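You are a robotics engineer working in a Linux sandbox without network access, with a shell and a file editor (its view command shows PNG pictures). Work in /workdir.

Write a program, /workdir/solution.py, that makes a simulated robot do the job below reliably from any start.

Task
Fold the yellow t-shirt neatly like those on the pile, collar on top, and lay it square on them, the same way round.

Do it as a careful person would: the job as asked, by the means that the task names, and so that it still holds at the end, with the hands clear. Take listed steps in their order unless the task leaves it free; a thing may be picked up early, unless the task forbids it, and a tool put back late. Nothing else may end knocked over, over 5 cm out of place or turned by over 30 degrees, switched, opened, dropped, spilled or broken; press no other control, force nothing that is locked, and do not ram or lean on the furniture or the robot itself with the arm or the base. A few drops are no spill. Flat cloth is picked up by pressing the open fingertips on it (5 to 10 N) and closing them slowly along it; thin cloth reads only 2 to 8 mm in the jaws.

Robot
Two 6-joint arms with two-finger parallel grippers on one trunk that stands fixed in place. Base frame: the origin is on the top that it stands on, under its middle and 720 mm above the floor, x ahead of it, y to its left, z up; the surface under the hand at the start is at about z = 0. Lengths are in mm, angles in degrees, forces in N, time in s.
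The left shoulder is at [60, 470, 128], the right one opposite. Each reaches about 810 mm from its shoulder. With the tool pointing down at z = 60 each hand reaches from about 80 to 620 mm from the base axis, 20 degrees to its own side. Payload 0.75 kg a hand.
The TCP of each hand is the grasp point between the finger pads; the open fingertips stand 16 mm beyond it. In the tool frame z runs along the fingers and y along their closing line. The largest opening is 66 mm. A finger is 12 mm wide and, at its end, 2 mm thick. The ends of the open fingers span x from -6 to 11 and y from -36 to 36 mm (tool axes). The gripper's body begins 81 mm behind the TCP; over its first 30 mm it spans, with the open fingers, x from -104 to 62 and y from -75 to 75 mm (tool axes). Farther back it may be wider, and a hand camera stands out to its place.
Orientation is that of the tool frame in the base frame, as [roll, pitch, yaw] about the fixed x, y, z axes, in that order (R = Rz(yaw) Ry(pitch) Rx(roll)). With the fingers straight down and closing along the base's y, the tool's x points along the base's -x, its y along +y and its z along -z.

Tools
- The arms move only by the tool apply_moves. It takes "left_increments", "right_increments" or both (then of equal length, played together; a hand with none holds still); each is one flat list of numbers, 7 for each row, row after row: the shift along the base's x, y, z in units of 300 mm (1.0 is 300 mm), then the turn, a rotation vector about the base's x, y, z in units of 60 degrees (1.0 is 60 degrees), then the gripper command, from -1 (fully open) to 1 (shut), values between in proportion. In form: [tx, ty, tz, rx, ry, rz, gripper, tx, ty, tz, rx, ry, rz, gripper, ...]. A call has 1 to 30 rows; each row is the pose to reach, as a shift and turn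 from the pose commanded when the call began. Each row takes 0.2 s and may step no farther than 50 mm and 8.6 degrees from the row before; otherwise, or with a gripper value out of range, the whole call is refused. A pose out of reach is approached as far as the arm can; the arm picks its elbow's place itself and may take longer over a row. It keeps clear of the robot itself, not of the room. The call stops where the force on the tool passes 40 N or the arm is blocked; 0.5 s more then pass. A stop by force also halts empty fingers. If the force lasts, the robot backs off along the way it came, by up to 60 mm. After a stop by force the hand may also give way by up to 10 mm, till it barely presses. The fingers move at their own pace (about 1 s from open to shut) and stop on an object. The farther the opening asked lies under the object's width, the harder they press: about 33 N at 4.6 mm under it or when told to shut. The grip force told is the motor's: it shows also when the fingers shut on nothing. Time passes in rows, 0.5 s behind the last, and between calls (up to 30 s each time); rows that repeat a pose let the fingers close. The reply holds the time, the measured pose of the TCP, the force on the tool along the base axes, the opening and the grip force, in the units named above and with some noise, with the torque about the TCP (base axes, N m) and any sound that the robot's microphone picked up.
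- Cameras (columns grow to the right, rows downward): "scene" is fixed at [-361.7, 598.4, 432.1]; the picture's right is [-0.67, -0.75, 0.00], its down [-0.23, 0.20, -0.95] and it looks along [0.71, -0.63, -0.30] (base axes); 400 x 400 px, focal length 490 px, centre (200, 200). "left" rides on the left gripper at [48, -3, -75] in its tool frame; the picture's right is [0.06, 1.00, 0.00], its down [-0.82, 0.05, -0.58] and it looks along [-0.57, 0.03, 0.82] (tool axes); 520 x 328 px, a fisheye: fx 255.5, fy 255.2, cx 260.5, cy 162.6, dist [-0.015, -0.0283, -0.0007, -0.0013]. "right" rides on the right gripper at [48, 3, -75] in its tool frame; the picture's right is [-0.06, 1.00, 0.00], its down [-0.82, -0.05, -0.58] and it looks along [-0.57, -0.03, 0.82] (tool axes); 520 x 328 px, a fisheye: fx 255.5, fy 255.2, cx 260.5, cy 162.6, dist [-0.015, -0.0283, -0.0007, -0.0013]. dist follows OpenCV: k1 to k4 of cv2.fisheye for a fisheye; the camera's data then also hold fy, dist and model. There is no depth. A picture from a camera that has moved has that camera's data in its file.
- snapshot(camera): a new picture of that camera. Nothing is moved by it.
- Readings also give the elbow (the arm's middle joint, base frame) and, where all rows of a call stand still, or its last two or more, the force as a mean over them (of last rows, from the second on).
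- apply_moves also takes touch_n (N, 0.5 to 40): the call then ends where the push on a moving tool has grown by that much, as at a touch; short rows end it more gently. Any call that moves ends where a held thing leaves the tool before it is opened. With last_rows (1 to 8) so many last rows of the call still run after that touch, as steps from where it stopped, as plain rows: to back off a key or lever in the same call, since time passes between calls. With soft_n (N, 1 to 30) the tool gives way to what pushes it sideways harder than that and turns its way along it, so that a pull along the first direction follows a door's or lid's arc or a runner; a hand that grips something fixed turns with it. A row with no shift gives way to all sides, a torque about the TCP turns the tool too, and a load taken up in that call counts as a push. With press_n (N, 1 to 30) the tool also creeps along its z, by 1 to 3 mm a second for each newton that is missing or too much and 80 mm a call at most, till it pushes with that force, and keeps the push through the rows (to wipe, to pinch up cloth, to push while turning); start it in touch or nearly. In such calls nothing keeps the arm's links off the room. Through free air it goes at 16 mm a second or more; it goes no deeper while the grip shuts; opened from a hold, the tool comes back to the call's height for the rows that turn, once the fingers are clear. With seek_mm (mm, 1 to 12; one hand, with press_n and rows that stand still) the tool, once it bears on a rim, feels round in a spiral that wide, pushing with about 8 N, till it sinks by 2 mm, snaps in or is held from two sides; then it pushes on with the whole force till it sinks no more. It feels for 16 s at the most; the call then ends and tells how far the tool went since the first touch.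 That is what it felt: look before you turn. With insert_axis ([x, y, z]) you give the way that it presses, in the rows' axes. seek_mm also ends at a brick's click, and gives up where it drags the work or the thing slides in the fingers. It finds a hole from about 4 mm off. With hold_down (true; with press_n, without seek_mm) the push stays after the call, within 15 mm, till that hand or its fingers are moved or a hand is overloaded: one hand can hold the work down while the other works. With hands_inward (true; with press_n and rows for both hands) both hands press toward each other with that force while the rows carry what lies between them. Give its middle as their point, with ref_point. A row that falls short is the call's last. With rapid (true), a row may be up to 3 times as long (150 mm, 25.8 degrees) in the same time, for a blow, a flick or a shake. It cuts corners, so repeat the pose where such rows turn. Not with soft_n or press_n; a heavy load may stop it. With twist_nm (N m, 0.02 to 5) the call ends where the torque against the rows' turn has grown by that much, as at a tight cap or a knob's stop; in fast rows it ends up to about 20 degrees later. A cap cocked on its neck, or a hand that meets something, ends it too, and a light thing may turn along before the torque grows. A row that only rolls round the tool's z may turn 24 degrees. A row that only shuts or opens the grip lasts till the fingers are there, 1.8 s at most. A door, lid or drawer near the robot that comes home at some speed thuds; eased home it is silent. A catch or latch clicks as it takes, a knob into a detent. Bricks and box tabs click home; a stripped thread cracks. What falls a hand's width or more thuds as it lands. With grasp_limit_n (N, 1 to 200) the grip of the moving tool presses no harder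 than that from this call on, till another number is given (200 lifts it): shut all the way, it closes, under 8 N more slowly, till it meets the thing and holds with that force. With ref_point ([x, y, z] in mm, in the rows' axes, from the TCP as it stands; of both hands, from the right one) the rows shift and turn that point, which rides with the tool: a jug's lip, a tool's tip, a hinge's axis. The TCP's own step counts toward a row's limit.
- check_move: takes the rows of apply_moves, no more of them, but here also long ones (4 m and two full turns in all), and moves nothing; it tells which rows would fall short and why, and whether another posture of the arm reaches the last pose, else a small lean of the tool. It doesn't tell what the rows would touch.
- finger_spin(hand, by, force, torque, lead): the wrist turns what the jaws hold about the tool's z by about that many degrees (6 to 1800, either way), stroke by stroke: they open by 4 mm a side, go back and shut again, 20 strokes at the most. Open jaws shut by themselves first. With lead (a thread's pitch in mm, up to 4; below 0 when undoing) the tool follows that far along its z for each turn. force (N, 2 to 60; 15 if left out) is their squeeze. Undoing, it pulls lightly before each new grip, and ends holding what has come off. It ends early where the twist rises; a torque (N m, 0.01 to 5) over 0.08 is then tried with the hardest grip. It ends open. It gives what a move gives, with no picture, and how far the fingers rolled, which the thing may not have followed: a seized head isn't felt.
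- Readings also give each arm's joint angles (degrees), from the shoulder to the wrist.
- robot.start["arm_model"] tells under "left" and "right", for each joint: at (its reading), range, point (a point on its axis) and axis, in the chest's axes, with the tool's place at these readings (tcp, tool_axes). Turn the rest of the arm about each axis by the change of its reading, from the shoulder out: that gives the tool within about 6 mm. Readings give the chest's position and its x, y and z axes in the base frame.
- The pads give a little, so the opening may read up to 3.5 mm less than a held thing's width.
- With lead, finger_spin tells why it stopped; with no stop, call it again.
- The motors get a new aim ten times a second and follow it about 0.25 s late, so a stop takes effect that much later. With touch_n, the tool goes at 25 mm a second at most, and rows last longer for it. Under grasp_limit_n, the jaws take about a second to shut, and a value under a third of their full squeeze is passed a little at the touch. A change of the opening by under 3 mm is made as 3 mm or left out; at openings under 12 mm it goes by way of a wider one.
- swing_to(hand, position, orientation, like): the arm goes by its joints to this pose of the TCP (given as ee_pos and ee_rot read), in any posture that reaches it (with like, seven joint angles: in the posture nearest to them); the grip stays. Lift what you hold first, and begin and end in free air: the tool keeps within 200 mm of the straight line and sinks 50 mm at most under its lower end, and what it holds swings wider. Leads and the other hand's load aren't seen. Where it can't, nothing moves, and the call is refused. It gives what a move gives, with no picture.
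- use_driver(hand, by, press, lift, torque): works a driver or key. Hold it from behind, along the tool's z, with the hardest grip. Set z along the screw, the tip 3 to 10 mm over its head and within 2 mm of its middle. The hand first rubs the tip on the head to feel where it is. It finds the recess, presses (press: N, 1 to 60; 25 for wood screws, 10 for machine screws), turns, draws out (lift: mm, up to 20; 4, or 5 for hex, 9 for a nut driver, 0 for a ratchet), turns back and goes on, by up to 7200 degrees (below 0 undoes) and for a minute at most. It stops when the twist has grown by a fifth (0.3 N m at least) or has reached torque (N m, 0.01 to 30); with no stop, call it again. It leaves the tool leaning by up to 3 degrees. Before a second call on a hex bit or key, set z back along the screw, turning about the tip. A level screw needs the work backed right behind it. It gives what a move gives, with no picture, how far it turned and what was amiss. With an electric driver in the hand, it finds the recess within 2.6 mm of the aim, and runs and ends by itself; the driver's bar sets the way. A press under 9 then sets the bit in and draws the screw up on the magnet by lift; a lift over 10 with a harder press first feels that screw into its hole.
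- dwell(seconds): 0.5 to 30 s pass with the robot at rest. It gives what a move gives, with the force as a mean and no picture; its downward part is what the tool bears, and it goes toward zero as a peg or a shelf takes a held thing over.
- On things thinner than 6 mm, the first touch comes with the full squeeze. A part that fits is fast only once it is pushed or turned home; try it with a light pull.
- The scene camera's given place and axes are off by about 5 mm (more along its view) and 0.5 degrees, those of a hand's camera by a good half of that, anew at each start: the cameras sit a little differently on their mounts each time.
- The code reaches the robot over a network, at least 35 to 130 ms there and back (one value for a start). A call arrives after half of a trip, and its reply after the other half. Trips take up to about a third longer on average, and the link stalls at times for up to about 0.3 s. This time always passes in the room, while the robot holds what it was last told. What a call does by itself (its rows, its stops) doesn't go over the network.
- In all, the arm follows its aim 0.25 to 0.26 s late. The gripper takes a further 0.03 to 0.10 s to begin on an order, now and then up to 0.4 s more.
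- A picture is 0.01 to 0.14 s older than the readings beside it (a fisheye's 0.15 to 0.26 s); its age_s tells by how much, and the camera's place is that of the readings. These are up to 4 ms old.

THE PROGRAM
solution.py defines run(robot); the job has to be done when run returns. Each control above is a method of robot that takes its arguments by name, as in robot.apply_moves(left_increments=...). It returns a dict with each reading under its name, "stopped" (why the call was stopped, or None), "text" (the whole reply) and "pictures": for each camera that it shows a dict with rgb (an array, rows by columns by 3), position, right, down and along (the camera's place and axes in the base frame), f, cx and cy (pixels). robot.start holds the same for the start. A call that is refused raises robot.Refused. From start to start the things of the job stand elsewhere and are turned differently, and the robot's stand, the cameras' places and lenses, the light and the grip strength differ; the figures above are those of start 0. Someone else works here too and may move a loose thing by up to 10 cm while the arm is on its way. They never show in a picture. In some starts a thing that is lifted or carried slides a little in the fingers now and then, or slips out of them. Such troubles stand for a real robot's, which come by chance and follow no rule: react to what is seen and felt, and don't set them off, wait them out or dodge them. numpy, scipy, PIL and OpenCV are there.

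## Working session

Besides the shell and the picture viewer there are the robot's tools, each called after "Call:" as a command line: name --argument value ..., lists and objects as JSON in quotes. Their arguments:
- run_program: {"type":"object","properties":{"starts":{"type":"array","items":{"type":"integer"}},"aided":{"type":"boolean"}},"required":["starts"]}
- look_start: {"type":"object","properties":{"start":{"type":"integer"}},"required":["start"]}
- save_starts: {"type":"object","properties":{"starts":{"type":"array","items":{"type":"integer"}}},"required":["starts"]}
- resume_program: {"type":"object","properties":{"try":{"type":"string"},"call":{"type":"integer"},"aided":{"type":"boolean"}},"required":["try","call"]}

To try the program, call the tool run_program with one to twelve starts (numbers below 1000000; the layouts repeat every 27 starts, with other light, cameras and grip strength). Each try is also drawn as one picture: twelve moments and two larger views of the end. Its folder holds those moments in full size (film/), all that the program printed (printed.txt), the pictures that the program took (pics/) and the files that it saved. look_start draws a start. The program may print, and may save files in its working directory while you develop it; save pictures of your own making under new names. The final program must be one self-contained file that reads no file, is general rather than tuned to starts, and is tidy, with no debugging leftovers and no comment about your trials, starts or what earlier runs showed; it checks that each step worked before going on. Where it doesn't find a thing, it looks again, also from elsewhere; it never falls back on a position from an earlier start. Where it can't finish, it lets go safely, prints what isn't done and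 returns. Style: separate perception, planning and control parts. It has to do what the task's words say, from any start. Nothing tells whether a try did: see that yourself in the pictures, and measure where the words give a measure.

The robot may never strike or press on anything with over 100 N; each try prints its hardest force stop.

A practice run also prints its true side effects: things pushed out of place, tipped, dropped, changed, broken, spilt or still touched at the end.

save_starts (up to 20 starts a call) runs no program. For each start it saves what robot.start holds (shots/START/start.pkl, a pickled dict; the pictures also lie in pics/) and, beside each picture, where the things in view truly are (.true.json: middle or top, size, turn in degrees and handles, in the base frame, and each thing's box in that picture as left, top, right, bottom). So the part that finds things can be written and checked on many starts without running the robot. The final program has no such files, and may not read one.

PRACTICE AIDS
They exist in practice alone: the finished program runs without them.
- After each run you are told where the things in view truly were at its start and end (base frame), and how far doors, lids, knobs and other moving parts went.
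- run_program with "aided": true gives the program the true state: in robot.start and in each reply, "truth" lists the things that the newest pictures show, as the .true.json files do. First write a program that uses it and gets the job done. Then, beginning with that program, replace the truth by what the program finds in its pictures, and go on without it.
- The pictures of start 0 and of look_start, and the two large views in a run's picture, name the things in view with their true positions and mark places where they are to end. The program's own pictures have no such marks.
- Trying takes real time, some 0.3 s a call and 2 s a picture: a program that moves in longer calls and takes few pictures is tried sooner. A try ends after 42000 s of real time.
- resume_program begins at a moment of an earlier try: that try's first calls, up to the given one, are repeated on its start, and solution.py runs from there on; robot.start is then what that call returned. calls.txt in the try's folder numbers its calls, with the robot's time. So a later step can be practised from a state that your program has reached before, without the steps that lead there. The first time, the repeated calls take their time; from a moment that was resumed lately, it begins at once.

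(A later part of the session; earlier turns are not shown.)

```bash
cd /workdir; cat src/b_perception.py
```

```text
# ---------------------------------------------------------------------------
# Perception: pictures, calibration and the top view
# ---------------------------------------------------------------------------

CELL = 2.5
FINGERFUL = 480.0
PINCH_OPENING, SWEEP = 46.0, 20.0
LEAST_SIDE_ROOM = 600.0
CLEAR_AGREEMENT = 0.2
GRID_ORIGIN = np.array([-220.0, -640.0])
GRID = GRID_ORIGIN + CELL * np.moveaxis(np.indices((420, 512)), 0, -1)


def to_cells(xy):
    return (np.asarray(xy) - GRID_ORIGIN) / CELL


def lookup(image, cells):
    cells = np.asarray(cells, float)
    values = ndimage.map_coordinates(image, cells.reshape(-1, 2).T, order=1, mode="nearest")
    return values.reshape(cells.shape[:-1])


def signed_distance(mask):
    """Distance in cells from the mask's border, negative inside."""
    return np.where(mask, 0.5 - ndimage.distance_transform_edt(mask),
                    ndimage.distance_transform_edt(~mask) - 0.5)


def largest_patch(mask):
    labels, count = ndimage.label(ndimage.binary_opening(mask))
    if not count:
        return np.zeros_like(mask)
    return ndimage.binary_fill_holes(labels == np.bincount(labels.ravel())[1:].argmax() + 1)


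def border(mask):
    contours, _ = cv2.findContours(mask.astype(np.uint8), cv2.RETR_EXTERNAL, cv2.CHAIN_APPROX_NONE)
    return GRID_ORIGIN + CELL * max(contours, key=len)[:, 0, ::-1]


def blur(image, sigma):
    return cv2.GaussianBlur(image.astype(np.float32), (0, 0), sigma)


def detail(image, valid, fine, coarse):
    """Band-pass filter that ignores what lies outside `valid`."""
    def smooth(sigma):
        return blur(image * valid, sigma) / (blur(valid, sigma) + 1e-4)
    return (smooth(fine) - smooth(coarse)) * valid


class View:
    """A picture of a hand's camera, sorted by colour, with the camera's pose."""

    # Turn and shift of the camera that the arm's model does not explain.
    SPREAD = np.array([0.3, 0.3, 0.3, 2.5, 2.5, 2.5])

    def __init__(self, arm, picture, joints):
        self.arm, self.picture, self.joints = arm, picture, joints
        read = forward(arm.hand, joints)
        self.mount_place = (np.asarray(picture["position"]) - read.tip) @ read.tool
        self.mount_axes = np.array([picture[k] for k in ("right", "down", "along")]) @ read.tool
        self.play = np.zeros(len(self.SPREAD))
        self.sort_colours(np.asarray(picture["rgb"]))

    def sort_colours(self, rgb):
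        logs = np.log(blur(rgb, 0.7) + 6.0)
        chroma = logs[..., [0, 2]] - logs[..., [1]]
        dark = logs.max(-1) < np.log(70.0)
        fingers = dark & (logs.max(-1) > np.log(30.0))
        if fingers.any():
            chroma -= np.median(chroma[fingers], 0)
        red, blue = chroma[..., 0], chroma[..., 1]
        grey = ndimage.binary_opening((length(chroma) < 0.11) | (dark & (blue > -0.4)), iterations=2)
        self.open = ~ndimage.binary_dilation(grey, iterations=3)
        self.yellow = (blue < -0.45) & (red > -0.05) & (red < -blue)
        self.table = ndimage.binary_erosion((red < -0.09) & (blue > -0.35) & ~dark, iterations=2)
        self.coloured = (red > 0.27) & ~self.yellow & (blue > -0.45)
        self.brightness = np.log(rgb[..., :2].mean(-1) + 6.0)

    def pose(self, change=None):
        """The camera's place and axes, for any changes to the arm's errors and the play."""
        values = np.r_[self.arm.errors, self.play] + (0.0 if change is None else change)
        links = self.arm.links(self.joints, values[..., :15])
        offset = links.tool @ (self.mount_place + values[..., 12:15])[..., None]
        turn = rotation(values[..., 15:18]) @ links.tool @ rotation(values[..., 9:12])
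        return links.tip + offset[..., 0] + values[..., 18:], self.mount_axes @ np.swapaxes(turn, -1, -2)

    def doubt(self):
        """How far the play may be from nothing; wider for a view that has proved to be far off."""
        return self.SPREAD * max(1.0, (length(self.play / self.SPREAD) / 2.5) ** 2)

    def rays(self, points):
        place, axes = self.pose()
        return (points - place) @ axes.T

    def ground(self, rays):
        """Where rays meet the table, and how that depends on the pose's parameters."""
        step = 0.01
        place, axes = self.pose(np.vstack([np.zeros(21), step * np.eye(21)]))
        way = rays @ axes
        spots = place[:, None, :2] - way[..., :2] * place[:, None, 2:] / way[..., 2:]
        return spots[0], np.moveaxis(spots[1:] - spots[0], 0, -1) / step

    def sample(self, points, *images):
        """The images' values where a grid of points shows; zero outside the picture."""
        lens, rays = self.picture, self.rays(points)
        radius = length(rays[..., :2]) + 1e-9
        angle = np.arctan2(radius, rays[..., 2])
        bent = angle * np.polyval(np.r_[np.asarray(lens["dist"])[::-1], 1.0], angle ** 2)
        scale = np.where(angle < 1.1, bent, 100.0) / radius
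        columns = (lens["cx"] + lens["f"] * scale * rays[..., 0]).astype(np.float32)
        rows = (lens["cy"] + lens["fy"] * scale * rays[..., 1]).astype(np.float32)
        return [cv2.remap(image.astype(np.float32), columns, rows, cv2.INTER_LINEAR) for image in images]

    def weight(self, points):
        """How well the points are seen: most from near by and from straight above."""
        way = self.pose()[0] - points
        return (way[..., 2] / length(way)) ** 4 * (400.0 / length(way)) ** 2

    def texture(self):
        """The table's mottling seen from above, and where it is seen."""
        image, table = self.sample(at_height(GRID, 0.0), blur(self.brightness, 0.7), self.table)
        valid = (table > 0.99).astype(np.float32)
        grain = detail(image, valid, 1.0, 5.0)
        if valid.any():
            grain /= 1.5 * np.median(np.abs(grain[valid > 0])) + 1e-9
        energy = blur(np.minimum(grain ** 2, 100.0), 3.5)
        return (grain / np.sqrt(1.0 + energy ** 2 / 4)).astype(np.float32), valid


def match_textures(first, second, search, half=18, spacing=26):
    """Table points of the first texture, and where the second one shows them."""
    size = 2 * half + 1
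    usable = (cv2.blur(first[1], (size, size)) > 0.9) & (cv2.blur(second[1], (size, size)) > 0.6)
    padded = np.pad(second[0], search + half)
    pairs = []
    for row, column in np.argwhere(usable[half:-half:spacing, half:-half:spacing]) * spacing + half:
        patch = first[0][row - half:row + half + 1, column - half:column + half + 1]
        window = padded[row:row + size + 2 * search, column:column + size + 2 * search]
        scores = cv2.matchTemplate(window, patch, cv2.TM_CCOEFF_NORMED)
        _, best, _, (j, i) = cv2.minMaxLoc(scores)
        if best > 0.5 and 0 < min(i, j) and max(i, j) < 2 * search:
            before, after = scores[[i - 1, i], [j, j - 1]], scores[[i + 1, i], [j, j + 1]]
            peak = [i, j] + 0.5 * (before - after) / (before + after - 2 * best - 1e-6)
            pairs.append([[row, column], peak + [row - search, column - search]])
    pairs = np.array(pairs, np.float32).reshape(-1, 2, 2)
    if len(pairs) < 5:
        return None
    _, agree = cv2.estimateAffine2D(pairs[:, 0].copy(), pairs[:, 1].copy(), ransacReprojThreshold=2.5)
    if agree is None or agree.sum() < 5:
        return None
    return at_height(GRID_ORIGIN + CELL * pairs[agree[:, 0] > 0].transpose(1, 0, 2), 0.0)


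def robust_rows(misfit, slope, scale):
    """Weighted rows of a least-squares problem in which points that fit badly count little."""
    weight = 0.5 / np.sqrt(1.0 + (length(misfit) / scale) ** 2)
    return (misfit * weight[:, None]).ravel(), (slope * weight[:, None, None]).reshape(misfit.size, -1)


def calibrate(arms, views):
    """Find the arms' errors from how the table's mottling lines up between the views."""
    owners = [(arms[hand], "errors") for hand in HANDS] + [(view, "play") for view in views]
    ends = np.cumsum([len(owner.SPREAD) for owner, _ in owners])
    slots = np.split(np.arange(ends[-1]), ends[:-1])
    columns = [np.r_[slots[HANDS.index(view.arm.hand)], slot] for view, slot in zip(views, slots[2:])]
    for search in (36, 12, 4):
        textures = [view.texture() for view in views]
        ties = []
        for i, j in itertools.combinations(range(len(views)), 2):
            points = match_textures(textures[i], textures[j], search)
            if points is not None:
                ties.append((i, views[i].rays(points[0]), j, views[j].rays(points[1])))
        for scale in (30.0, 8.0, 2.0):
            values = np.concatenate([getattr(*owner) for owner in owners])
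            doubt = np.concatenate([Arm.SPREAD] * 2 + [view.doubt() for view in views])
            normal, gradient = np.diag(doubt ** -2.0), values / doubt ** 2
            for i, rays_i, j, rays_j in ties:
                (spots_i, slope_i), (spots_j, slope_j) = views[i].ground(rays_i), views[j].ground(rays_j)
                slope = np.zeros(spots_i.shape + values.shape)
                slope[..., columns[i]] += slope_i
                slope[..., columns[j]] -= slope_j
                misfit, slope = robust_rows(spots_i - spots_j, slope, scale)
                normal += slope.T @ slope
                gradient += slope.T @ misfit
            values -= np.linalg.solve(normal, gradient)
            for owner, slot in zip(owners, slots):
                setattr(*owner, values[slot])
    if len(ties) < len(views):
        raise Setback("the cameras' views of the table do not line up")


def table_texture(views):
    """The table's mottling from all views, as a reference for later ones."""
    grains, valids = zip(*(view.texture() for view in views))
    weights = np.array([valid * view.weight(at_height(GRID, 0.0)) for valid, view in zip(valids, views)])
    grain = (weights * grains).sum(0) / (weights.sum(0) + 1e-6)
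    return grain.astype(np.float32), (weights.sum(0) > 0.02).astype(np.float32)


def register(view, reference):
    """Refine a view's pose against the table's mottling."""
    points = match_textures(view.texture(), reference, 12, spacing=13)
    if points is None:
        return
    rays = view.rays(points[0])
    for scale in (8.0, 2.0, 2.0):
        spots, slope = view.ground(rays)
        misfit, slope = robust_rows(spots - points[1, :, :2], slope[..., 15:], scale)
        view.play = view.play - np.linalg.solve(slope.T @ slope + np.diag(view.doubt() ** -2.0),
                                                slope.T @ misfit + view.play / view.doubt() ** 2)


def vote(views, colour, points):
    """The share of the views that show a colour at a grid of points, and their total weight."""
    votes, total = 0.0, 0.0
    for view in views:
        shown, visible = view.sample(points, getattr(view, colour), view.open)
        weight = view.weight(points) * (visible > 0.99)
        votes, total = votes + weight * shown, total + weight
    return votes / (total + 1e-9), total


class Outline:
    """The yellow shirt seen from above, taken to lie at a given height."""

    def __init__(self, views, height):
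        self.views, self.height = views, height
        share, weight = vote(views, "yellow", at_height(GRID, height))
        seen = weight > 0.04
        nearest_seen = ndimage.distance_transform_edt(~seen, return_distances=False, return_indices=True)
        cloth = (share > 0.65)[tuple(nearest_seen)] & (seen | (robot_distance(at_height(GRID, height)) > 0.0))
        self.mask = largest_patch(blur(cloth, 1.0) > 0.5)
        if (self.mask & seen).sum() * CELL ** 2 < 5000:
            raise Setback("the yellow shirt is not in view")
        self.field = CELL * signed_distance(self.mask)
        self.points = resample(border(self.mask), 4.0)
        self.centre = GRID[self.mask].mean(0)
        self.area = self.mask.sum() * CELL ** 2
        self.poorly_seen = (lookup(weight, to_cells(self.points)) < 0.4).mean()

    def distance(self, xy):
        return lookup(self.field, to_cells(xy))

    def corners(self, reach=45.0):
        """The outline's corners, sharpest first, as (point, inward heading, opening angle)."""
        steps = int(reach / 4.0)
        before = np.roll(self.points, steps, 0) - self.points
        after = np.roll(self.points, -steps, 0) - self.points
        angle = np.abs(wrap(heading(before) - heading(after)))
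        inward = heading(before / length(before)[:, None] + after / length(after)[:, None])
        angle[self.distance(self.points + 8.0 * unit(inward)) > 0] = 180.0
        sharpest = angle <= ndimage.minimum_filter1d(angle, steps + 1, mode="wrap")
        found = sorted(np.flatnonzero(sharpest & (angle < 140)), key=lambda i: angle[i])
        return [Corner(self.points[i], inward[i], angle[i]) for i in found]

    def corners_near(self, points):
        """The corner nearest to each of the points that has one close by."""
        nearest = [(min(self.corners(), key=lambda corner: length(corner.point - point)), point) for point in points]
        return [corner for corner, point in nearest if length(corner.point - point) < 70.0]

    def long_box(self, near_heading):
        """The rectangle round the outline that runs along its long axis."""
        axis = heading(np.linalg.eigh(np.cov(GRID[self.mask].T))[1][:, 1])
        return Box.along(self.points, near_heading + wrap(2 * (axis - near_heading)) / 2)

    def spot(self, point, inward):
        return pinch_spot(lambda xy: self.distance(xy) < 0, point, inward)

    def grip(self, corner):
        """A pinch that closes across the tip of a corner."""
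        return Grip(self.spot(corner.point, corner.inward), corner.inward, corner.inward + 90.0)

    def edge_grip(self, corner, closing, over):
        """A pinch near a corner that sweeps the cloth's edge along `closing` against the inner finger."""
        return Grip(self.spot(corner.point, corner.inward), corner.inward, closing, SWEEP, over)

    def shoulder_grip(self, strip, side):
        """A pinch at the right (side 1) or left (-1) shoulder of a shirt whose sides are folded in."""
        corner, closing = self.outermost(strip.heading - 45.0 * side), strip.heading + 180.0 - 15.0 * side
        return Grip(self.spot(corner.point, corner.inward) + 2.0 * unit(closing), corner.inward, closing,
                    SWEEP + 2.0, strip.heading + 180.0, 3.0, PINCH_OPENING + 4.0)

    def side_grip(self, packet, side, below):
        """A pinch through all layers at the right (side 1) or left (-1) edge of a folded shirt, `below` its collar."""
        level = np.abs(packet.local(self.points)[:, 1] - packet.length / 2 + below) < 5.0
        edge = self.outermost(packet.heading - 90.0 * side, level)
        return Grip(edge.point + 20.0 * unit(edge.inward), edge.inward, packet.heading + 180.0 - 80.0 * side,
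                    SWEEP - 1.0, packet.heading + 180.0, thickness=9.0, opening=60.0, steady=True)

    def outermost(self, toward, among=slice(None)):
        """The corner that stands out farthest along a heading, among some of the outline's points."""
        points = self.points[among]
        if not len(points):
            raise Unreachable("the shirt has no edge where it is to be pinched")
        return Corner(points[np.argmax(points @ unit(toward))], toward + 180.0)

    def shift_in(self, view, fingers, grip):
        """How far from its place in this outline a view from just above shows the spot to pinch."""
        def is_cloth(xy):
            return view.sample(at_height(xy, self.height), view.yellow & ~fingers)[0] > 0.5

        shift = pinch_spot(is_cloth, grip.point, grip.inward) - self.spot(grip.point, grip.inward)
        if length(shift) > 25.0:
            raise Setback("the shirt is no longer where it was seen")
        return shift


Corner = namedtuple("Corner", "point inward angle", defaults=(90.0,))

# A pinch at `point`: the fingers close along `closing` while the hand moves that way by `sweep`.
# `over` is the heading along which the cloth is then turned over, if it is.
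# The inner finger presses on cloth of some `thickness`; the outer one reaches down beside it.
# A `steady` hand keeps the tilt with which it has pinched, so as not to twist the cloth.
Grip = namedtuple("Grip", "point inward closing sweep over thickness opening steady",
                  defaults=(0.0, 0.0, 0.0, PINCH_OPENING, False))


def pinch_spot(is_cloth, point, inward, radius=60.0, step=1.25):
    """The middle of the fingerful of cloth near `point` that stands out farthest against `inward`."""
    steps = np.arange(-radius, radius + step, step)
    patch = np.stack(np.meshgrid(steps, steps, indexing="ij"), -1)
    cloth = patch[ndimage.binary_opening(is_cloth(point + patch), iterations=2)]
    count = int(FINGERFUL / step ** 2)
    if len(cloth) < 2 * count:
        raise Setback("the shirt is not where it was expected")
    depth = cloth @ unit(inward) + (cloth @ unit(inward + 90.0)) ** 2 / 150.0
    return point + cloth[np.argsort(depth)[:count]].mean(0)


class Box(namedtuple("Box", "centre heading width length")):
    """A rectangle on the table; its length runs along `heading`."""

    @classmethod
    def around(cls, points, near_heading):
        angle = cv2.minAreaRect(points.astype(np.float32))[2]
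        return cls.along(points, near_heading + (angle - near_heading + 45.0) % 90.0 - 45.0)

    @classmethod
    def along(cls, points, angle):
        axes = unit(np.array([angle - 90.0, angle]))
        low, high = (points @ axes.T).min(0), (points @ axes.T).max(0)
        return cls((low + high) / 2 @ axes, angle, *(high - low))

    def place(self, local):
        return self.centre + np.asarray(local) @ unit(np.array([self.heading - 90.0, self.heading]))

    def collar_end(self):
        return self.place([0.0, self.length / 2])

    def corners(self):
        return self.place(np.array([[1, 1], [-1, 1], [-1, -1], [1, -1]]) * [self.width / 2, self.length / 2])

    def local(self, xy):
        return (xy - self.centre) @ unit(np.array([self.heading - 90.0, self.heading])).T

    def distance(self, xy):
        beyond = np.abs(self.local(xy)) - [self.width / 2, self.length / 2]
        return length(np.maximum(beyond, 0.0)) + np.minimum(beyond.max(-1), 0.0)


def neckline_strength(views, colour, top, toward, height):
    """How clearly the dark seam of a front neckline shows in the middle below the collar's top at `top`."""
    patch = at_height(Box(top, toward, 0.0, 0.0).place(np.moveaxis(np.mgrid[-90:91:2.0, -120:21:2.0], 0, -1)), height)
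    grain, total = 0.0, 1e-12
    for view in views:
        image, valid = view.sample(patch, view.brightness, getattr(view, colour) & view.open)
        valid = ndimage.binary_erosion(valid > 0.99, iterations=2)
        weight = valid * view.weight(patch) ** 5
        grain, total = grain + weight * detail(image, valid, 1.0, 4.0), total + weight
    middle, depth, half_width, rise, slant = (grid.reshape(-1, 1) for grid in np.meshgrid(
        np.arange(-18.0, 19.0, 2.0), np.arange(48.0, 83.0, 2.0), [35.0, 44.0], [15.0, 22.0, 29.0], [-5.0, 0.0, 5.0]))
    along = np.linspace(-1.0, 1.0, 41)
    seams = np.stack([middle + half_width * along, rise * np.abs(along) ** 2.3 + slant * along - depth], -1)
    return np.percentile(-lookup(grain / total, (seams + [90.0, 120.0]) / 2.0), 35, axis=1).max()


def loft(views, box, bed):
    """How high the yellow cloth's lumps stand over its bed, by the heights at which the views of its knit agree."""
    x, y = box.width / 2 - 18.0, box.length / 2 - 25.0
    patch = box.place(np.moveaxis(np.mgrid[-x:x:1.5, -y:y:1.5], 0, -1))

    def agreement(height):
        points, grains, weights = at_height(patch, bed + height), [], []
        for view in views:
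            image, valid = view.sample(points, view.brightness, view.yellow & view.open)
            grain = detail(image, valid > 0.99, 0.8, 3.0)
            weights.append((valid > 0.99) * view.weight(points) ** 0.5)
            grains.append(weights[-1] * grain / np.sqrt(blur(grain ** 2, 5.0) + 1e-6))
        products = [blur(np.sum(parts, 0) ** 2 - np.sum(np.square(parts), 0), 7.0) for parts in (grains, weights)]
        return products[0] / (products[1] + 1e-3)

    heights = np.arange(4.0, 80.0, 2.0)
    scores = np.array([agreement(height) for height in heights])
    return np.percentile(heights[scores.argmax(0)] * (scores.max(0) > CLEAR_AGREEMENT), 96)


def pile_border(views, top):
    share, weight = vote(views, "coloured", at_height(GRID, top - 10.0))
    patch = largest_patch((share > 0.6) & (weight > 0.05))
    if patch.sum() * CELL ** 2 < 15000:
        raise Setback("the pile is not in view")
    return resample(border(patch), 4.0)


def find_pile(views):
    """The top shirt of the pile as a Box headed to its collar, and the pile's height."""
    share, weight = vote(views, "coloured", at_height(GRID, 30.0))
    patch = largest_patch((share > 0.5) & (weight > 0.05))
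    if patch.sum() * CELL ** 2 < 15000:
        raise Setback("the pile is not in view")
    around = ndimage.find_objects(ndimage.binary_dilation(patch, iterations=20).astype(int))[0]

    def disagreement(height):
        share, weight = vote(views, "coloured", at_height(GRID[around], height))
        return (share * (1 - share) * (weight > 0.05)).sum()

    top = min(np.arange(10.0, 100.0, 3.0), key=disagreement) + 10.0
    points = pile_border(views, top)
    boxes = [Box.around(points, angle) for angle in (0.0, 90.0, 180.0, -90.0)]
    return max(boxes, key=lambda box: neckline_strength(views, "coloured", box.collar_end(), box.heading, top)), top


def follow_pile(views, pile, top):
    """The pile where the views show it; None unless they show all of it."""
    try:
        seen = Box.around(pile_border(views, top), pile.heading)
    except Setback:
        return None
    if max(abs(seen.width - pile.width), abs(seen.length - pile.length)) > 10.0:
        return None
    return pile._replace(centre=seen.centre, heading=seen.heading)


def find_walls(views):
    """The table's far and side edges, as outward normals and their distances from the origin."""
    count = sum(view.sample(at_height(GRID, 0.0), view.table)[0] > 0.9 for view in views)
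    hull = cv2.convexHull(border(largest_patch(count >= 2)).astype(np.float32))[:, 0]
    normals = unit(np.arange(-90.0, 91.0, 2.0))
    return normals, np.maximum((hull @ normals.T).max(0), LEAST_SIDE_ROOM * np.abs(normals[:, 1]))
```

```bash
cd /workdir; cat src/c_shape.py; cat src/z_a.py src/z_r.py; cat dev/build.py dev/rec.py dev/lg.sh
```

```text
# ---------------------------------------------------------------------------
# Perception: the shirt's shape
# ---------------------------------------------------------------------------

# The pattern of a flat t-shirt about its middle: across to the right, and along to the collar.
HEM = np.array([157.0, -212.0])
ARMPIT = np.array([157.0, 40.0])
CUFF = np.array([197.0, 22.0])
SLEEVE = np.array([240.0, 106.0])
SHOULDER_SEAM = np.array([150.0, 166.0])
COLLAR = np.array([50.0, 209.0])
NECK = np.array([20.0, 200.0])
PATTERN_CELL, PATTERN_SPAN = 2.0, 600.0
HEM_FITS, SHIRT_FITS = 5.5, 13.0


class Pattern:
    """A flat piece of cloth, given by the corners of its right half."""

    def __init__(self, *half):
        corners = np.vstack([half, np.array(half[::-1]) * [-1, 1]])
        size = int(2 * PATTERN_SPAN / PATTERN_CELL)
        cells = ((corners[:, ::-1] + PATTERN_SPAN) / PATTERN_CELL).round().astype(np.int32)
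        self.field = PATTERN_CELL * signed_distance(cv2.fillPoly(np.zeros((size, size), np.uint8), [cells], 1) > 0)
        self.points = resample(corners, 14.0)

    def distance(self, points):
        return lookup(self.field, (points + PATTERN_SPAN) / PATTERN_CELL)


SHIRT = Pattern(HEM, ARMPIT, CUFF, SLEEVE, SHOULDER_SEAM, COLLAR, NECK)
BODY = Pattern(HEM, SHOULDER_SEAM, COLLAR, NECK)


def beyond_fold(points, angle, offset):
    """How far points lie beyond a fold line, and the line's normal."""
    normal = unit(angle)
    return (points * normal).sum(-1, keepdims=True) - np.asarray(offset)[..., None], normal


def folded(points, folds):
    for angle, offset in folds:
        beyond, normal = beyond_fold(points, angle, offset)
        points = points - 2 * np.maximum(beyond, 0.0) * normal
    return points


class Shape:
    """The shirt lying on the table, folded along lines given as (normal's angle, offset).

    The sleeves may be tucked in.
    """

    def __init__(self, centre, toward, folds=()):
        self.frame = Box(np.asarray(centre, float), toward, 0.0, 0.0)
        self.folds = [tuple(fold) for fold in folds]

    def place(self, points):
        return self.frame.place(folded(np.asarray(points, float), self.folds))

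    def folded_along(self, fold):
        return Shape(self.frame.centre, self.frame.heading, self.folds + [fold])

    def distance(self, xy, pattern):
        """The signed distance of table points from the folded pattern."""
        points = self.frame.local(xy)[None]
        cut = np.full(points.shape[:-1], -np.inf)
        for angle, offset in reversed(self.folds):
            beyond, normal = beyond_fold(points, angle, offset)
            cut = np.concatenate([np.maximum(cut, beyond[..., 0])] * 2)
            points = np.concatenate([points, points - 2 * beyond * normal])
        return np.maximum(cut, pattern.distance(points)).min(0)

    def errors(self, outline):
        """How far the outline is from this shape, and this shape's edges are outside the outline."""
        points = outline.points[::3]
        return np.r_[np.maximum(self.distance(points, SHIRT), 0.0) + np.minimum(self.distance(points, BODY), 0.0),
                     np.maximum(outline.distance(self.place(BODY.points)), 0.0)]

    def misfit(self, outline):
        return np.sqrt(np.mean(self.errors(outline) ** 2))

    def fitted(self, outline):
        def shape(values):
            return Shape(values[:2], values[2], values[3:].reshape(-1, 2))

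        def errors(values):
            return np.r_[shape(values).errors(outline), values[3:] - start[3:]]

        start = np.r_[self.frame.centre, self.frame.heading, np.ravel(self.folds)]
        return shape(least_squares(errors, start, x_scale="jac", loss="soft_l1", f_scale=3.0, max_nfev=25).x)


# A hem's heading to the collar, its right (1) and left (-1) corners, and how much of it lies in wrinkles.
Hem = namedtuple("Hem", "axis corners slack")


def spread_hem(outline):
    """The hem if it lies spread out with the sides next to it; else None."""
    edges = BODY.points[(BODY.points[:, 1] < -60.0) & (length(np.abs(BODY.points) - np.abs(HEM)) > 40.0)]

    def errors(pose):
        return outline.distance(Shape(pose[:2], pose[2]).place(edges))

    best, least = None, HEM_FITS
    for corner, side in itertools.product(outline.corners(), (1, -1)):
        toward = corner.inward - 45.0 * side
        centre = Shape(corner.point, toward).place(-HEM * [side, 1])
        if outline.distance(Shape(centre, toward).place([0.0, -100.0])) < -60.0:
            pose = least_squares(errors, np.r_[centre, toward], loss="soft_l1", f_scale=3.0).x
            shape = Shape(pose[:2], pose[2])
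            stray = np.maximum(shape.distance(outline.points, SHIRT) - 25.0, 0.0)
            misfit = np.sqrt(np.mean(errors(pose) ** 2) + np.mean(stray ** 2))
            if misfit < least:
                best, least = Hem(pose[2], {end: shape.place(HEM * [end, 1]) for end in (1, -1)}, 0.0), misfit
    return best


def trailing_hem(outline, held):
    """The hem if it trails straight from the corner that the second of two hands has let go; else None."""
    for anchor, corner in itertools.product(outline.corners_near(held[1:]), outline.corners()):
        chord = corner.point - anchor.point
        edge = outline.distance(np.linspace(anchor.point, corner.point, 17)[2:-2])
        if (235.0 < length(chord) < 2 * HEM[0] and corner.angle < 108.0 and -20.0 < edge.min() and edge.max() < 10.0
                and length(corner.point - held).min() > 150.0):
            side = int(np.sign((outline.centre - anchor.point) @ unit(heading(chord) + 90.0)))
            return Hem(heading(chord) + 90.0 * side, {side: corner.point, -side: anchor.point},
                       HEM[0] - length(chord) / 2)
    return None


def far_pair(outline, held):
    """A corner that a hand has let go, and a far one that hung from it; else None. Blunt corners are mere folds.

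    Hung from one hand, the other sleeve trails on the outer side; hung from two, it is the sharpest corner below.
    """
    def promise(pair):
        anchor, corner = pair
        return length(corner.point - anchor.point) + (0.6 * corner.point[0] if len(held) == 1 else -4.0 * corner.angle)

    pairs = [(anchor, corner) for anchor, corner in itertools.product(outline.corners_near(held), outline.corners())
             if length(corner.point - anchor.point) > (370.0 if len(held) == 1 else 300.0)
             and corner.angle < 121.0 and length(corner.point - held).min() > 150.0]
    return max(pairs, key=promise, default=None)


# The pile's rounded edges stand out by this much beyond its outline.
PILE_RIM = 4.0
FRONT_SEAM = 0.03


class Packet:
    """The folded shirt with its collar about `toward` a heading, measured against the top shirt of the pile."""

    def __init__(self, outline, toward, pile):
        self.outline = outline
        self.model = pile._replace(width=pile.width + 2 * PILE_RIM, length=pile.length + 2 * PILE_RIM)
        self.box = Box.around(outline.points, toward)
        self.seam = neckline_strength(outline.views, "yellow", self.box.collar_end(), self.box.heading,
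                                      outline.height + 6.0)

    def gaps(self):
        """How far the cloth stays inside its rectangle, along both sides and along the folded edge."""
        x, y = self.box.width / 2, self.box.length / 2
        edges = np.linspace([[-x, 15.0 - y], [x, 15.0 - y], [15.0 - x, -y]],
                            [[-x, y - 60.0], [x, y - 60.0], [x - 15.0, -y]], 20)
        return self.outline.distance(self.box.place(edges))

    def fold_flaw(self, leeway=1.0):
        """What is not neat about the fold, or None."""
        box, gaps = self.box, self.gaps()
        if max(abs(box.width - self.model.width), abs(box.length - self.model.length)) > 20.0 * leeway:
            return f"the folded shirt measures {box.width:.0f} by {box.length:.0f} mm"
        if 1.0 - self.outline.area / (box.width * box.length) > 0.125 * leeway or gaps.max() > 22.0 * leeway:
            return "the folded shirt is not square"
        if np.median(gaps, 0).max() > 12.0 * leeway:
            return "something sticks out of the folded shirt"
        if self.seam < FRONT_SEAM / leeway:
            return "the collar does not show in the middle on top"
        return None

    def place_flaw(self):
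        """What is wrong with how it lies on the pile, or None."""
        if np.abs(self.model.local(self.box.corners()) - self.model.local(self.model.corners())).max() > 21.0:
            return "the shirt does not lie square on the pile"
        share, weight = vote(self.outline.views, "coloured", at_height(GRID, self.outline.height - 20.0))
        if (self.box.distance(GRID[(share > 0.8) & (weight > 0.05)]) > 25.0).sum() * CELL ** 2 > 500:
            return "the pile stands out under the shirt"
        return None

import sys,os; sys.path.insert(0,'/workdir/dev')
import rec,time,traceback,pickle
print=rec.log
PB=[np.roll([1,1,0,1,1,1,0,0,0,1,0],i) for i in range(11)]+[np.zeros(11,int)]
DESIGN=dict(zip([1,2,4,8,10,11,13,14,15,16,21,22],PB))
MOVES=16
class Dev(Job):
    moves=0; rounds=0; force=True
    def setup(self,layout=None):
        if layout is None:
            L=pickle.load(open('/workdir/dev/layouts.pkl','rb')); p=self.room.pile; layout=min(L,key=lambda i:length(L[i][0][0]-p.centre)+abs(L[i][0][1]-p.heading))
        self.layout=layout; print('LAYOUT',layout)
    def survey(self):
        Job.survey(self); print('pile',np.r_[self.room.pile.centre,self.room.pile[1:]],self.room.pile_top,'placement',self.placement.frame[:2]); self.setup()
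    def enter(self,stage):
        if stage==self.spread and self.stage==self.stack: self.rounds+=1; self.setup(self.layout)
        Job.enter(self,stage)
    def look(self,*a):
        before=self.room.pile; o=Job.look(self,*a); p=self.room.pile
        print('  pile','unseen' if p is before else np.r_[p.centre-before.centre,p.heading-before.heading])
        rec.dump(dict(kind='look',n=self.hands.robot.n,height=o.height,nviews=len(o.views),play=[v.play for v in o.views],errors={h:a.errors for h,a in self.hands.arms.items()},points=o.points,truth=self.hands.robot.Y,pile=tuple(self.room.pile),top=self.room.pile_top,walls=self.room.walls,shape=self.shapes and (tuple(self.shapes[-1].frame),self.shapes[-1].folds)))
        return o
    def fold_side(self,outline,frame,fold,*a):
        s=self.shapes[0]; print(' fold',np.round(fold,1),[int(x) for x in a],'shape',frame.centre,round(frame.heading,1),np.ravel(s.folds),round(s.misfit(outline),1)); Job.fold_side(self,outline,frame,fold,*a)
    def fold_half(self,o,b):
        print(' strip',np.r_[b.centre,b[1:]]); Job.fold_half(self,o,b)
    def attempt(self,*a):
        if self.moves>=MOVES: raise StopIteration
        r=Job.attempt(self,*a); self.moves+=1; return r
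_ff,_pf=Packet.fold_flaw,Packet.place_flaw
def ff(self,leeway=1.):
    b,m,g=self.box,self.model,self.gaps(); f=_ff(self,leeway)
    print(' packet' if leeway>1 else 'ON PILE',np.r_[b.centre,b.heading] if leeway>1 else np.r_[m.local(b.centre),wrap(b.heading-m.heading)],f'{b.width:.0f}x{b.length:.0f} f{self.outline.area/b.width/b.length:.2f} g{np.median(g,0).max():.0f}/{g.max():.0f} s{100*self.seam:.1f}',f); return f
def pf(self):
    f=_pf(self); print('PLACE',f or 'OK'); job=JOB[0]
    if not f and job.force and job.rounds==0: job.hands.robot.snapshot(camera='scene'); return 'forced'
    return f
Packet.fold_flaw,Packet.place_flaw=ff,pf
def traced(name):
    f=getattr(Dev,name)
    def g(self,*a,**k):
        print('STEP',name,'call',self.hands.robot.n,'real',round(time.time()-self.hands.robot.t0)); self.hands.robot.tag=name; return f(self,*a,**k)
    setattr(Dev,name,g)
for name in('drag','lay_by_hem','lay_by_ends','fold_side','fold_half','lay_on_pile'): traced(name)
_carry=Hands.carry
def carry(self,plan,outline):
    rec.dump(dict(kind='plan',n=self.robot.n,tag=self.robot.tag,paths={h:tuple(p) for h,p in plan.paths.items()},rests=plan.rests,grips={h:tuple(c) for h,c in plan.grips.items()})); return _carry(self,plan,outline)
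Hands.carry=carry
_shift=Outline.shift_in
def shift_in(self,*a):
    s=_shift(self,*a); print('  shift',s); return s
Outline.shift_in=shift_in
JOB=[None]
def script(job,R):
    JOB[0]=job
    for _ in range(MOVES+8):
        try: job.step()
        except StopIteration: return print('CUT')
        if job.stage is None: return print('DONE')
def run(robot):
    R=rec.Rec(robot)
    try: script(Dev(R),R)
    except Exception: print(traceback.format_exc())

import sys,os; sys.path.insert(0,'/workdir/dev')
exec(open('/workdir/src/z_a.py').read())
def run(robot):
    R=rec.Rec(robot); cfg=eval(open('/workdir/dev/cfg.txt').read()); S=pickle.load(open(f"/workdir/dev/resume_{cfg.pop('start')}.pkl",'rb')); k=S['k']
    job=Dev(R); JOB[0]=job; job.force=False; vars(job).update(cfg); print('CFG',cfg)
    for h in HANDS: job.hands.arms[h].errors=k['errors'][h]
    job.reference,job.hands.fingers=S['reference'],S['fingers']; job.room.walls,job.room.pile,job.room.pile_top=k['walls'],Box(*k['pile']),k['top']
    job.placement=choose_placement(job.room,job.room.pile.width); job.shapes=[Shape(*k['shape'][0][:2],k['shape'][1])]
    V=[View(job.hands.arms[c],p,q) for c,p,q in k['snaps']]
    for v,p in zip(V,k['play']): v.play=p
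    try:
        job.hands.anchor(); o=Outline(V,14.); P=Packet(o,job.shapes[0].frame.heading+180.,job.room.pile)
        job.lay_on_pile(o,P.box)
        o=job.look(14.,LOOK+job.hands.stations_over(job.room.pile)); P=Packet(o,job.room.pile.heading,job.room.pile); P.fold_flaw(); P.place_flaw()
    except Exception: print(traceback.format_exc())
import glob,sys
src=''.join(open(f).read() for f in sorted(glob.glob('/workdir/src/[a-y]_*.py')))
open('/workdir/dev/core.py','w').write(src)
if len(sys.argv)>1:
    open('/workdir/solution.py','w').write(src+(open('/workdir/src/z_'+sys.argv[1]+'.py').read() if sys.argv[1]!='final' else ''))
"""practice-only recorder: wraps the robot, logs calls, pictures and truth"""
import pickle,time,json,builtins,numpy as np
np.set_printoptions(precision=1,suppress=True,linewidth=200)
def log(*a):
    with open('log.txt','a') as f: builtins.print(*a,file=f)
def dump(x):
    with open('rec.pkl','ab') as f: pickle.dump(x,f)
def load(run):
    L=[]
    with open(run+'/rec.pkl','rb') as f:
        while True:
            try: L.append(pickle.load(f))
            except EOFError: return L
def layout(robot):
    p=np.array(robot.start['left_ee_pos']+robot.start['right_ee_pos'])
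    P=[pickle.load(open(f'/workdir/shots/{i}/start.pkl','rb')) for i in range(27)]
    return int(np.argmin([np.abs(np.array(s['left_ee_pos']+s['right_ee_pos'])-p).sum() for s in P]))
class Rec:
    def __init__(s,robot):
        s.r=robot; s.start=robot.start; s.Refused=robot.Refused; s.n=0; s.t0=time.time(); s.Y=None; s.tag=''; s.shut=False
    def note(s,name,a,r):
        s.n+=1
        for t in r.get('truth') or []:
            if t['name'][0]=='y': s.Y=t
        dump(dict(kind='call',n=s.n,name=name,args=a,tag=s.tag,reply={k:v for k,v in r.items() if k!='pictures' or name=='snapshot'}))
    def __getattr__(s,name):
        def f(**a):
            t=time.time(); r=getattr(s.r,name)(**a); s.note(name,a,r)
            if name=='apply_moves':
                H=[h for h in('left','right') if h+'_increments' in a]
                g=[a[h+'_increments'][-1] for h in H]
                if max(g)>-.99 or r['stopped'] or 'reach' in r['text']:
                    log(f"  [{s.n}] t={r['time_s']} real {time.time()-t:.0f}",*[f"{h[0]} {np.array(r[h+'_ee_pos'])} F{np.array(r[h+'_wrist_force'])} w{r[h+'_grip_width']}" for h in H],r['stopped'] or '',*[f'{k}:{v}' for k,v in r.items() if 'reach' in k or 'sound' in k])
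                shut=max(g)>.99
                if shut or s.shut:
                    s.snapshot(camera='scene')
                    if s.tag not in('drag','lay_by_ends'):
                        for h in H: s.snapshot(camera=h)
                s.shut=shut
            return r
        return f
#!/bin/bash
# concise log: lg.sh RUN
for d in $(ls -d /workdir/runs/$1_start* | sort -t t -k3 -n); do echo -n "== ${d##*start}: "; grep -v "^  \[\|^  pile\|^  shift\|^ fold\|^pile" $d/log.txt | cut -c1-110 | awk '/^STEP/{printf "%s(%s) ", $2,$4; next} {gsub(/ +/," "); printf "|%s| ", $0}'; echo; done
```

```bash
cd /workdir; cat /tmp/k0.py; echo ------; cat /tmp/k7.py; echo -----; cat /tmp/k8.py; echo ----; cat dev/dry.py; cat dev/feas4.py; ls /tmp/*.pkl; ls runs | tail -30 | tr '\n' ' '
```

```text
import sys,pickle; sys.path.insert(0,'/workdir/dev')
from rv import *
out=[]
for n in map(int,sys.argv[1:]):
  for r in runs(n):
    try: K=looks(r)
    except Exception as e: continue
    for i,k in enumerate(K):
        if k['before'] in('fold_half','lay_on_pile') and k['truth'] and (i==0 or K[i-1]['before']!=k['before']):
            c=k['points'].mean(0); p=Box(*k['pile']); on=p.distance(c)<-20
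            B=Box.around(k['points'],p.heading if on else -62.)
            if max(B.width,B.length)<275:
                k=dict(k,name=f"{n}/{r.split('start')[1]}{'P' if on else ''}",on=on,plans=[]); out.append(k)
pickle.dump(out,open('/tmp/packets.pkl','wb')); print(len(out),[k['name'] for k in out])
------
import sys,pickle,time; sys.path.insert(0,'/workdir/dev'); sys.path.insert(0,'/tmp')
from rv import *
from p1 import upright
K=pickle.load(open('/tmp/packets.pkl','rb')); ims=[]
for k in K:
    if not k['on']: continue
    V=views(k); p=Box(*k['pile']); o=Outline(V,k['top']+14.); P=Packet(o,p.heading,p); b=P.box; g=P.gaps(); m=P.model
    off=np.abs(m.local(b.corners())-m.local(m.corners())).max()
    print(k['name'].ljust(7),len(V),f'{b.width:.0f}x{b.length:.0f} h{wrap(b.heading-p.heading):3.0f} c{m.local(b.centre).round()} off{off:.0f} f{o.area/b.width/b.length:.3f} g{np.median(g,0).max():.0f}/{g.max():.0f} s{100*P.seam:.1f}',P.fold_flaw(),P.place_flaw())
    im,px=upright(V,p,k['top']+14.,half=160,res=1.05); cv2.polylines(im,[np.array([px(l) for l in p.local(o.points)])],True,(255,0,0)); cv2.putText(im,k['name'],(2,12),0,.42,(255,255,255)); 
    G=GRID[np.abs(robot_distance(at_height(GRID,50.))-1.5)<1.4]
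    for l in p.local(G): cv2.circle(im,px(l),1,(0,255,255))
    ims.append(im)
save(tile(ims,5),'a')
-----
import sys,pickle,time; sys.path.insert(0,'/workdir/dev'); sys.path.insert(0,'/tmp')
from rv import *
import core
from multiprocessing import Pool
K=pickle.load(open('/tmp/packets.pkl','rb'))
def one(k):
    V=views(k); p=Box(*k['pile']); bed=k['top'] if k['on'] else 0.; o=Outline(V,bed+14.); B=Box.around(o.points,p.heading if k['on'] else -62.); r=[]; t=time.time()
    for c in(.1,.15,.2,.3): core.CLEAR_AGREEMENT=c; r.append(loft(V,B,bed))
    return k['on'],k['truth']['top_z']-42*k['on'],k['name'],r,round((time.time()-t)/4,1),k['top']
with Pool(2) as P: R=P.map(one,K)
for r in sorted(R): print(r[2].ljust(7),r[1],np.array(r[3]),r[4],r[5])
----
from sim import *
from t1 import mosaic,px
import traceback,rec,os,builtins
rec.log=builtins.print; rec.dump=lambda x:None
os.makedirs('/workdir/locks',exist_ok=True)
exec(open('/workdir/src/z_a.py').read(),core.__dict__)
core.print=lambda *a:None if a[0] in('STEP','  shift') else builtins.print(*a)
def dry(i,noise=(8,8,2),pics=None):
    R=Sim(i); rng=np.random.default_rng(i); R.n=0; R.t0=time.time(); R.Y=None; R.tag=''
    job=core.Dev(R); carry=job.hands.carry; T=[time.time()]
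    def c(plan,outline):
        cpu=time.time()-T[0]; t0,a0=R.t,R.awake; carry(plan,outline); n=R.tag; d=''
        for h,p in plan.paths.items():
            q=job.hands.arms[h].joints(*p); ln=np.degrees(np.arccos(np.clip(-p.tools[:,2,2],-1,1))); sk=wrap(2*(heading(p.tools[0][:,1])-plan.grips[h].closing))/2
            d+=f' {h[0]} {plan.grips[h].point.round()} skew {sk:.0f} lean {ln[0]:.0f}/{ln.max():.0f}/{ln[plan.rests[-2]]:.0f} top {p.tips[:,2].max():.0f}'
        print(i,n,f'cpu {cpu:.1f} sim {R.t-t0:.1f} awake {R.awake-a0:.1f}',d)
        if pics is not None:
            im=mosaic(outline.views,3)
            for h,p in plan.paths.items():
                col=(255,0,0) if h=='left' else (0,0,255)
                cv2.polylines(im,[np.array([px(x[:2]) for x in p.tips])],False,col)
                for r in plan.rests[:-1]:
                    a=p.tips[r,:2]; y=p.tools[r][:2,1]; x=p.tools[r][:2,0]; cv2.line(im,px(a-23*y),px(a+23*y),(255,255,255),2); cv2.line(im,px(a),px(a+25*x),(0,0,0))
            pics.append(im[30:,60:-60])
        if n=='drag':
            R.z=3.; R.neck=None; a=plan.paths['left'].tips[-1,:2]; tw=heading(a-[260,-10])
            R.poly=[Box(a,tw,0,0).place(np.array([[0,14],[25,-20],[60,-200],[30,-440],[-50,-430],[-130,-330],[-70,-200],[-25,-20]])*[-1,1])]
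        elif n=='lay_by_ends':
            a,b=[plan.paths[h].tips[-1,:2] for h in HANDS]
            R.set_shape(Shape((a+b)/2-[108,0]+rng.normal(size=2)*noise[:2],rng.normal()*noise[2],[(90,100)]))
        elif n=='lay_by_hem':
            p=job.placement; R.shape=Shape(p.frame.centre+rng.normal(size=2)*noise[:2],p.frame.heading+rng.normal()*noise[2]); R.set_shape(R.shape); R.neck=None
        elif n=='fold_side':
            R.shape=R.shape.folded_along([(-2.,86.),(182.,86.)][len(R.shape.folds)]); R.set_shape(R.shape); R.neck=None
        elif n=='fold_half':
            f=R.shape.frame; g=Shape(f.place([0,95]),f.heading,R.shape.folds+[(90.,-10.)]); R.set_shape(g); R.neck=Box.around(GRID[R.poly[0]],f.heading+180)
        elif n=='lay_on_pile':
            b=R.pile; R.poly=[b.place(np.array([[1,1],[1,-1],[-1,-1],[-1,1]])*[b.width/2,b.length/2])]; R.z=R.top+14; R.neck=b
        T[0]=time.time()
    job.hands.carry=c
    core.script(job,R)
    print(i,'total sim',round(R.t),'awake',round(R.awake))
    return R,job
if __name__=='__main__':
    pics=[]
    for i in sys.argv[1:]: dry(int(i),pics=pics)
    save(tile(pics[:9],3),'a')
import sys,pickle,time; sys.path.insert(0,'/workdir/dev')
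from feas import *
import core
def rel(T,toward):
    f,r=unit(toward),unit(toward-90.); z=T[:,2]; y=T[:2,1]
    return f"{np.degrees(np.arcsin(z[:2]@f)):4.0f}{np.degrees(np.arcsin(z[:2]@r)):4.0f}{wrap(2*(heading(y)-toward-90))/2:4.0f}"
def describe(plan,B,p):
    R=plan.rests
    return ' || '.join(h[0]+rel(T[0],B.heading)+' |'+rel(T[R[1]],p.heading)+' |'+rel(T[R[2]],p.heading) for h,(P,T) in plan.paths.items())+f' op {plan.grips["left"].opening:.0f}/{plan.opening:.0f}'
_s=core.stacking; last=[None]
def st(*a): last[0]=a[3:]; return _s(*a)
core.stacking=st
def chain(i,half=88.,shift=(0,-5),turn=-4.):
    job=make(i); f=job.placement.frame
    g=Shape(f.place(np.add(shift,[0,110])),f.heading+turn,[(1.,half),(179.,half),(90.,-10.)])
    o=O(g.distance(GRID,SHIRT)<0); B=Box.around(o.points,f.heading-180); t=time.time()
    try: job.lay_on_pile(o,B)
    except Unreachable: return f'{i:2d} UNREACHABLE {time.time()-t:.0f}s'
    return f'{i:2d} '+describe(job.plan,B,job.room.pile)+f' {[round(float(x)) for x in last[0]]} {time.time()-t:.0f}s'
if __name__=='__main__':
    from multiprocessing import Pool
    a=eval(sys.argv[2]) if len(sys.argv)>2 else ()
    with Pool(2) as P:
        for s in P.starmap(chain,[(i,*a) for i in eval(sys.argv[1])],1): print(s)
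/tmp/cal_0.pkl
/tmp/cal_10.pkl
/tmp/cal_14.pkl
/tmp/cal_15.pkl
/tmp/cal_17.pkl
/tmp/cal_2.pkl
/tmp/cal_21.pkl
/tmp/cal_22.pkl
/tmp/cal_3.pkl
/tmp/cal_4.pkl
/tmp/cal_5.pkl
/tmp/cal_6.pkl
/tmp/lag.pkl
/tmp/outl.pkl
/tmp/outl19.pkl
/tmp/packets.pkl
/tmp/states.pkl
026_start4 026_start6 026_start9 027_start0 027_start12 027_start14 027_start17 027_start19 027_start22 027_start24 027_start3 027_start5 027_start6 027_start7 027_start9 028_start28 028_start29 028_start31 028_start35 028_start37 028_start38 028_start40 028_start41 028_start42 028_start43 028_start48 028_start49 029_start43 030_start43 031_start43 
```

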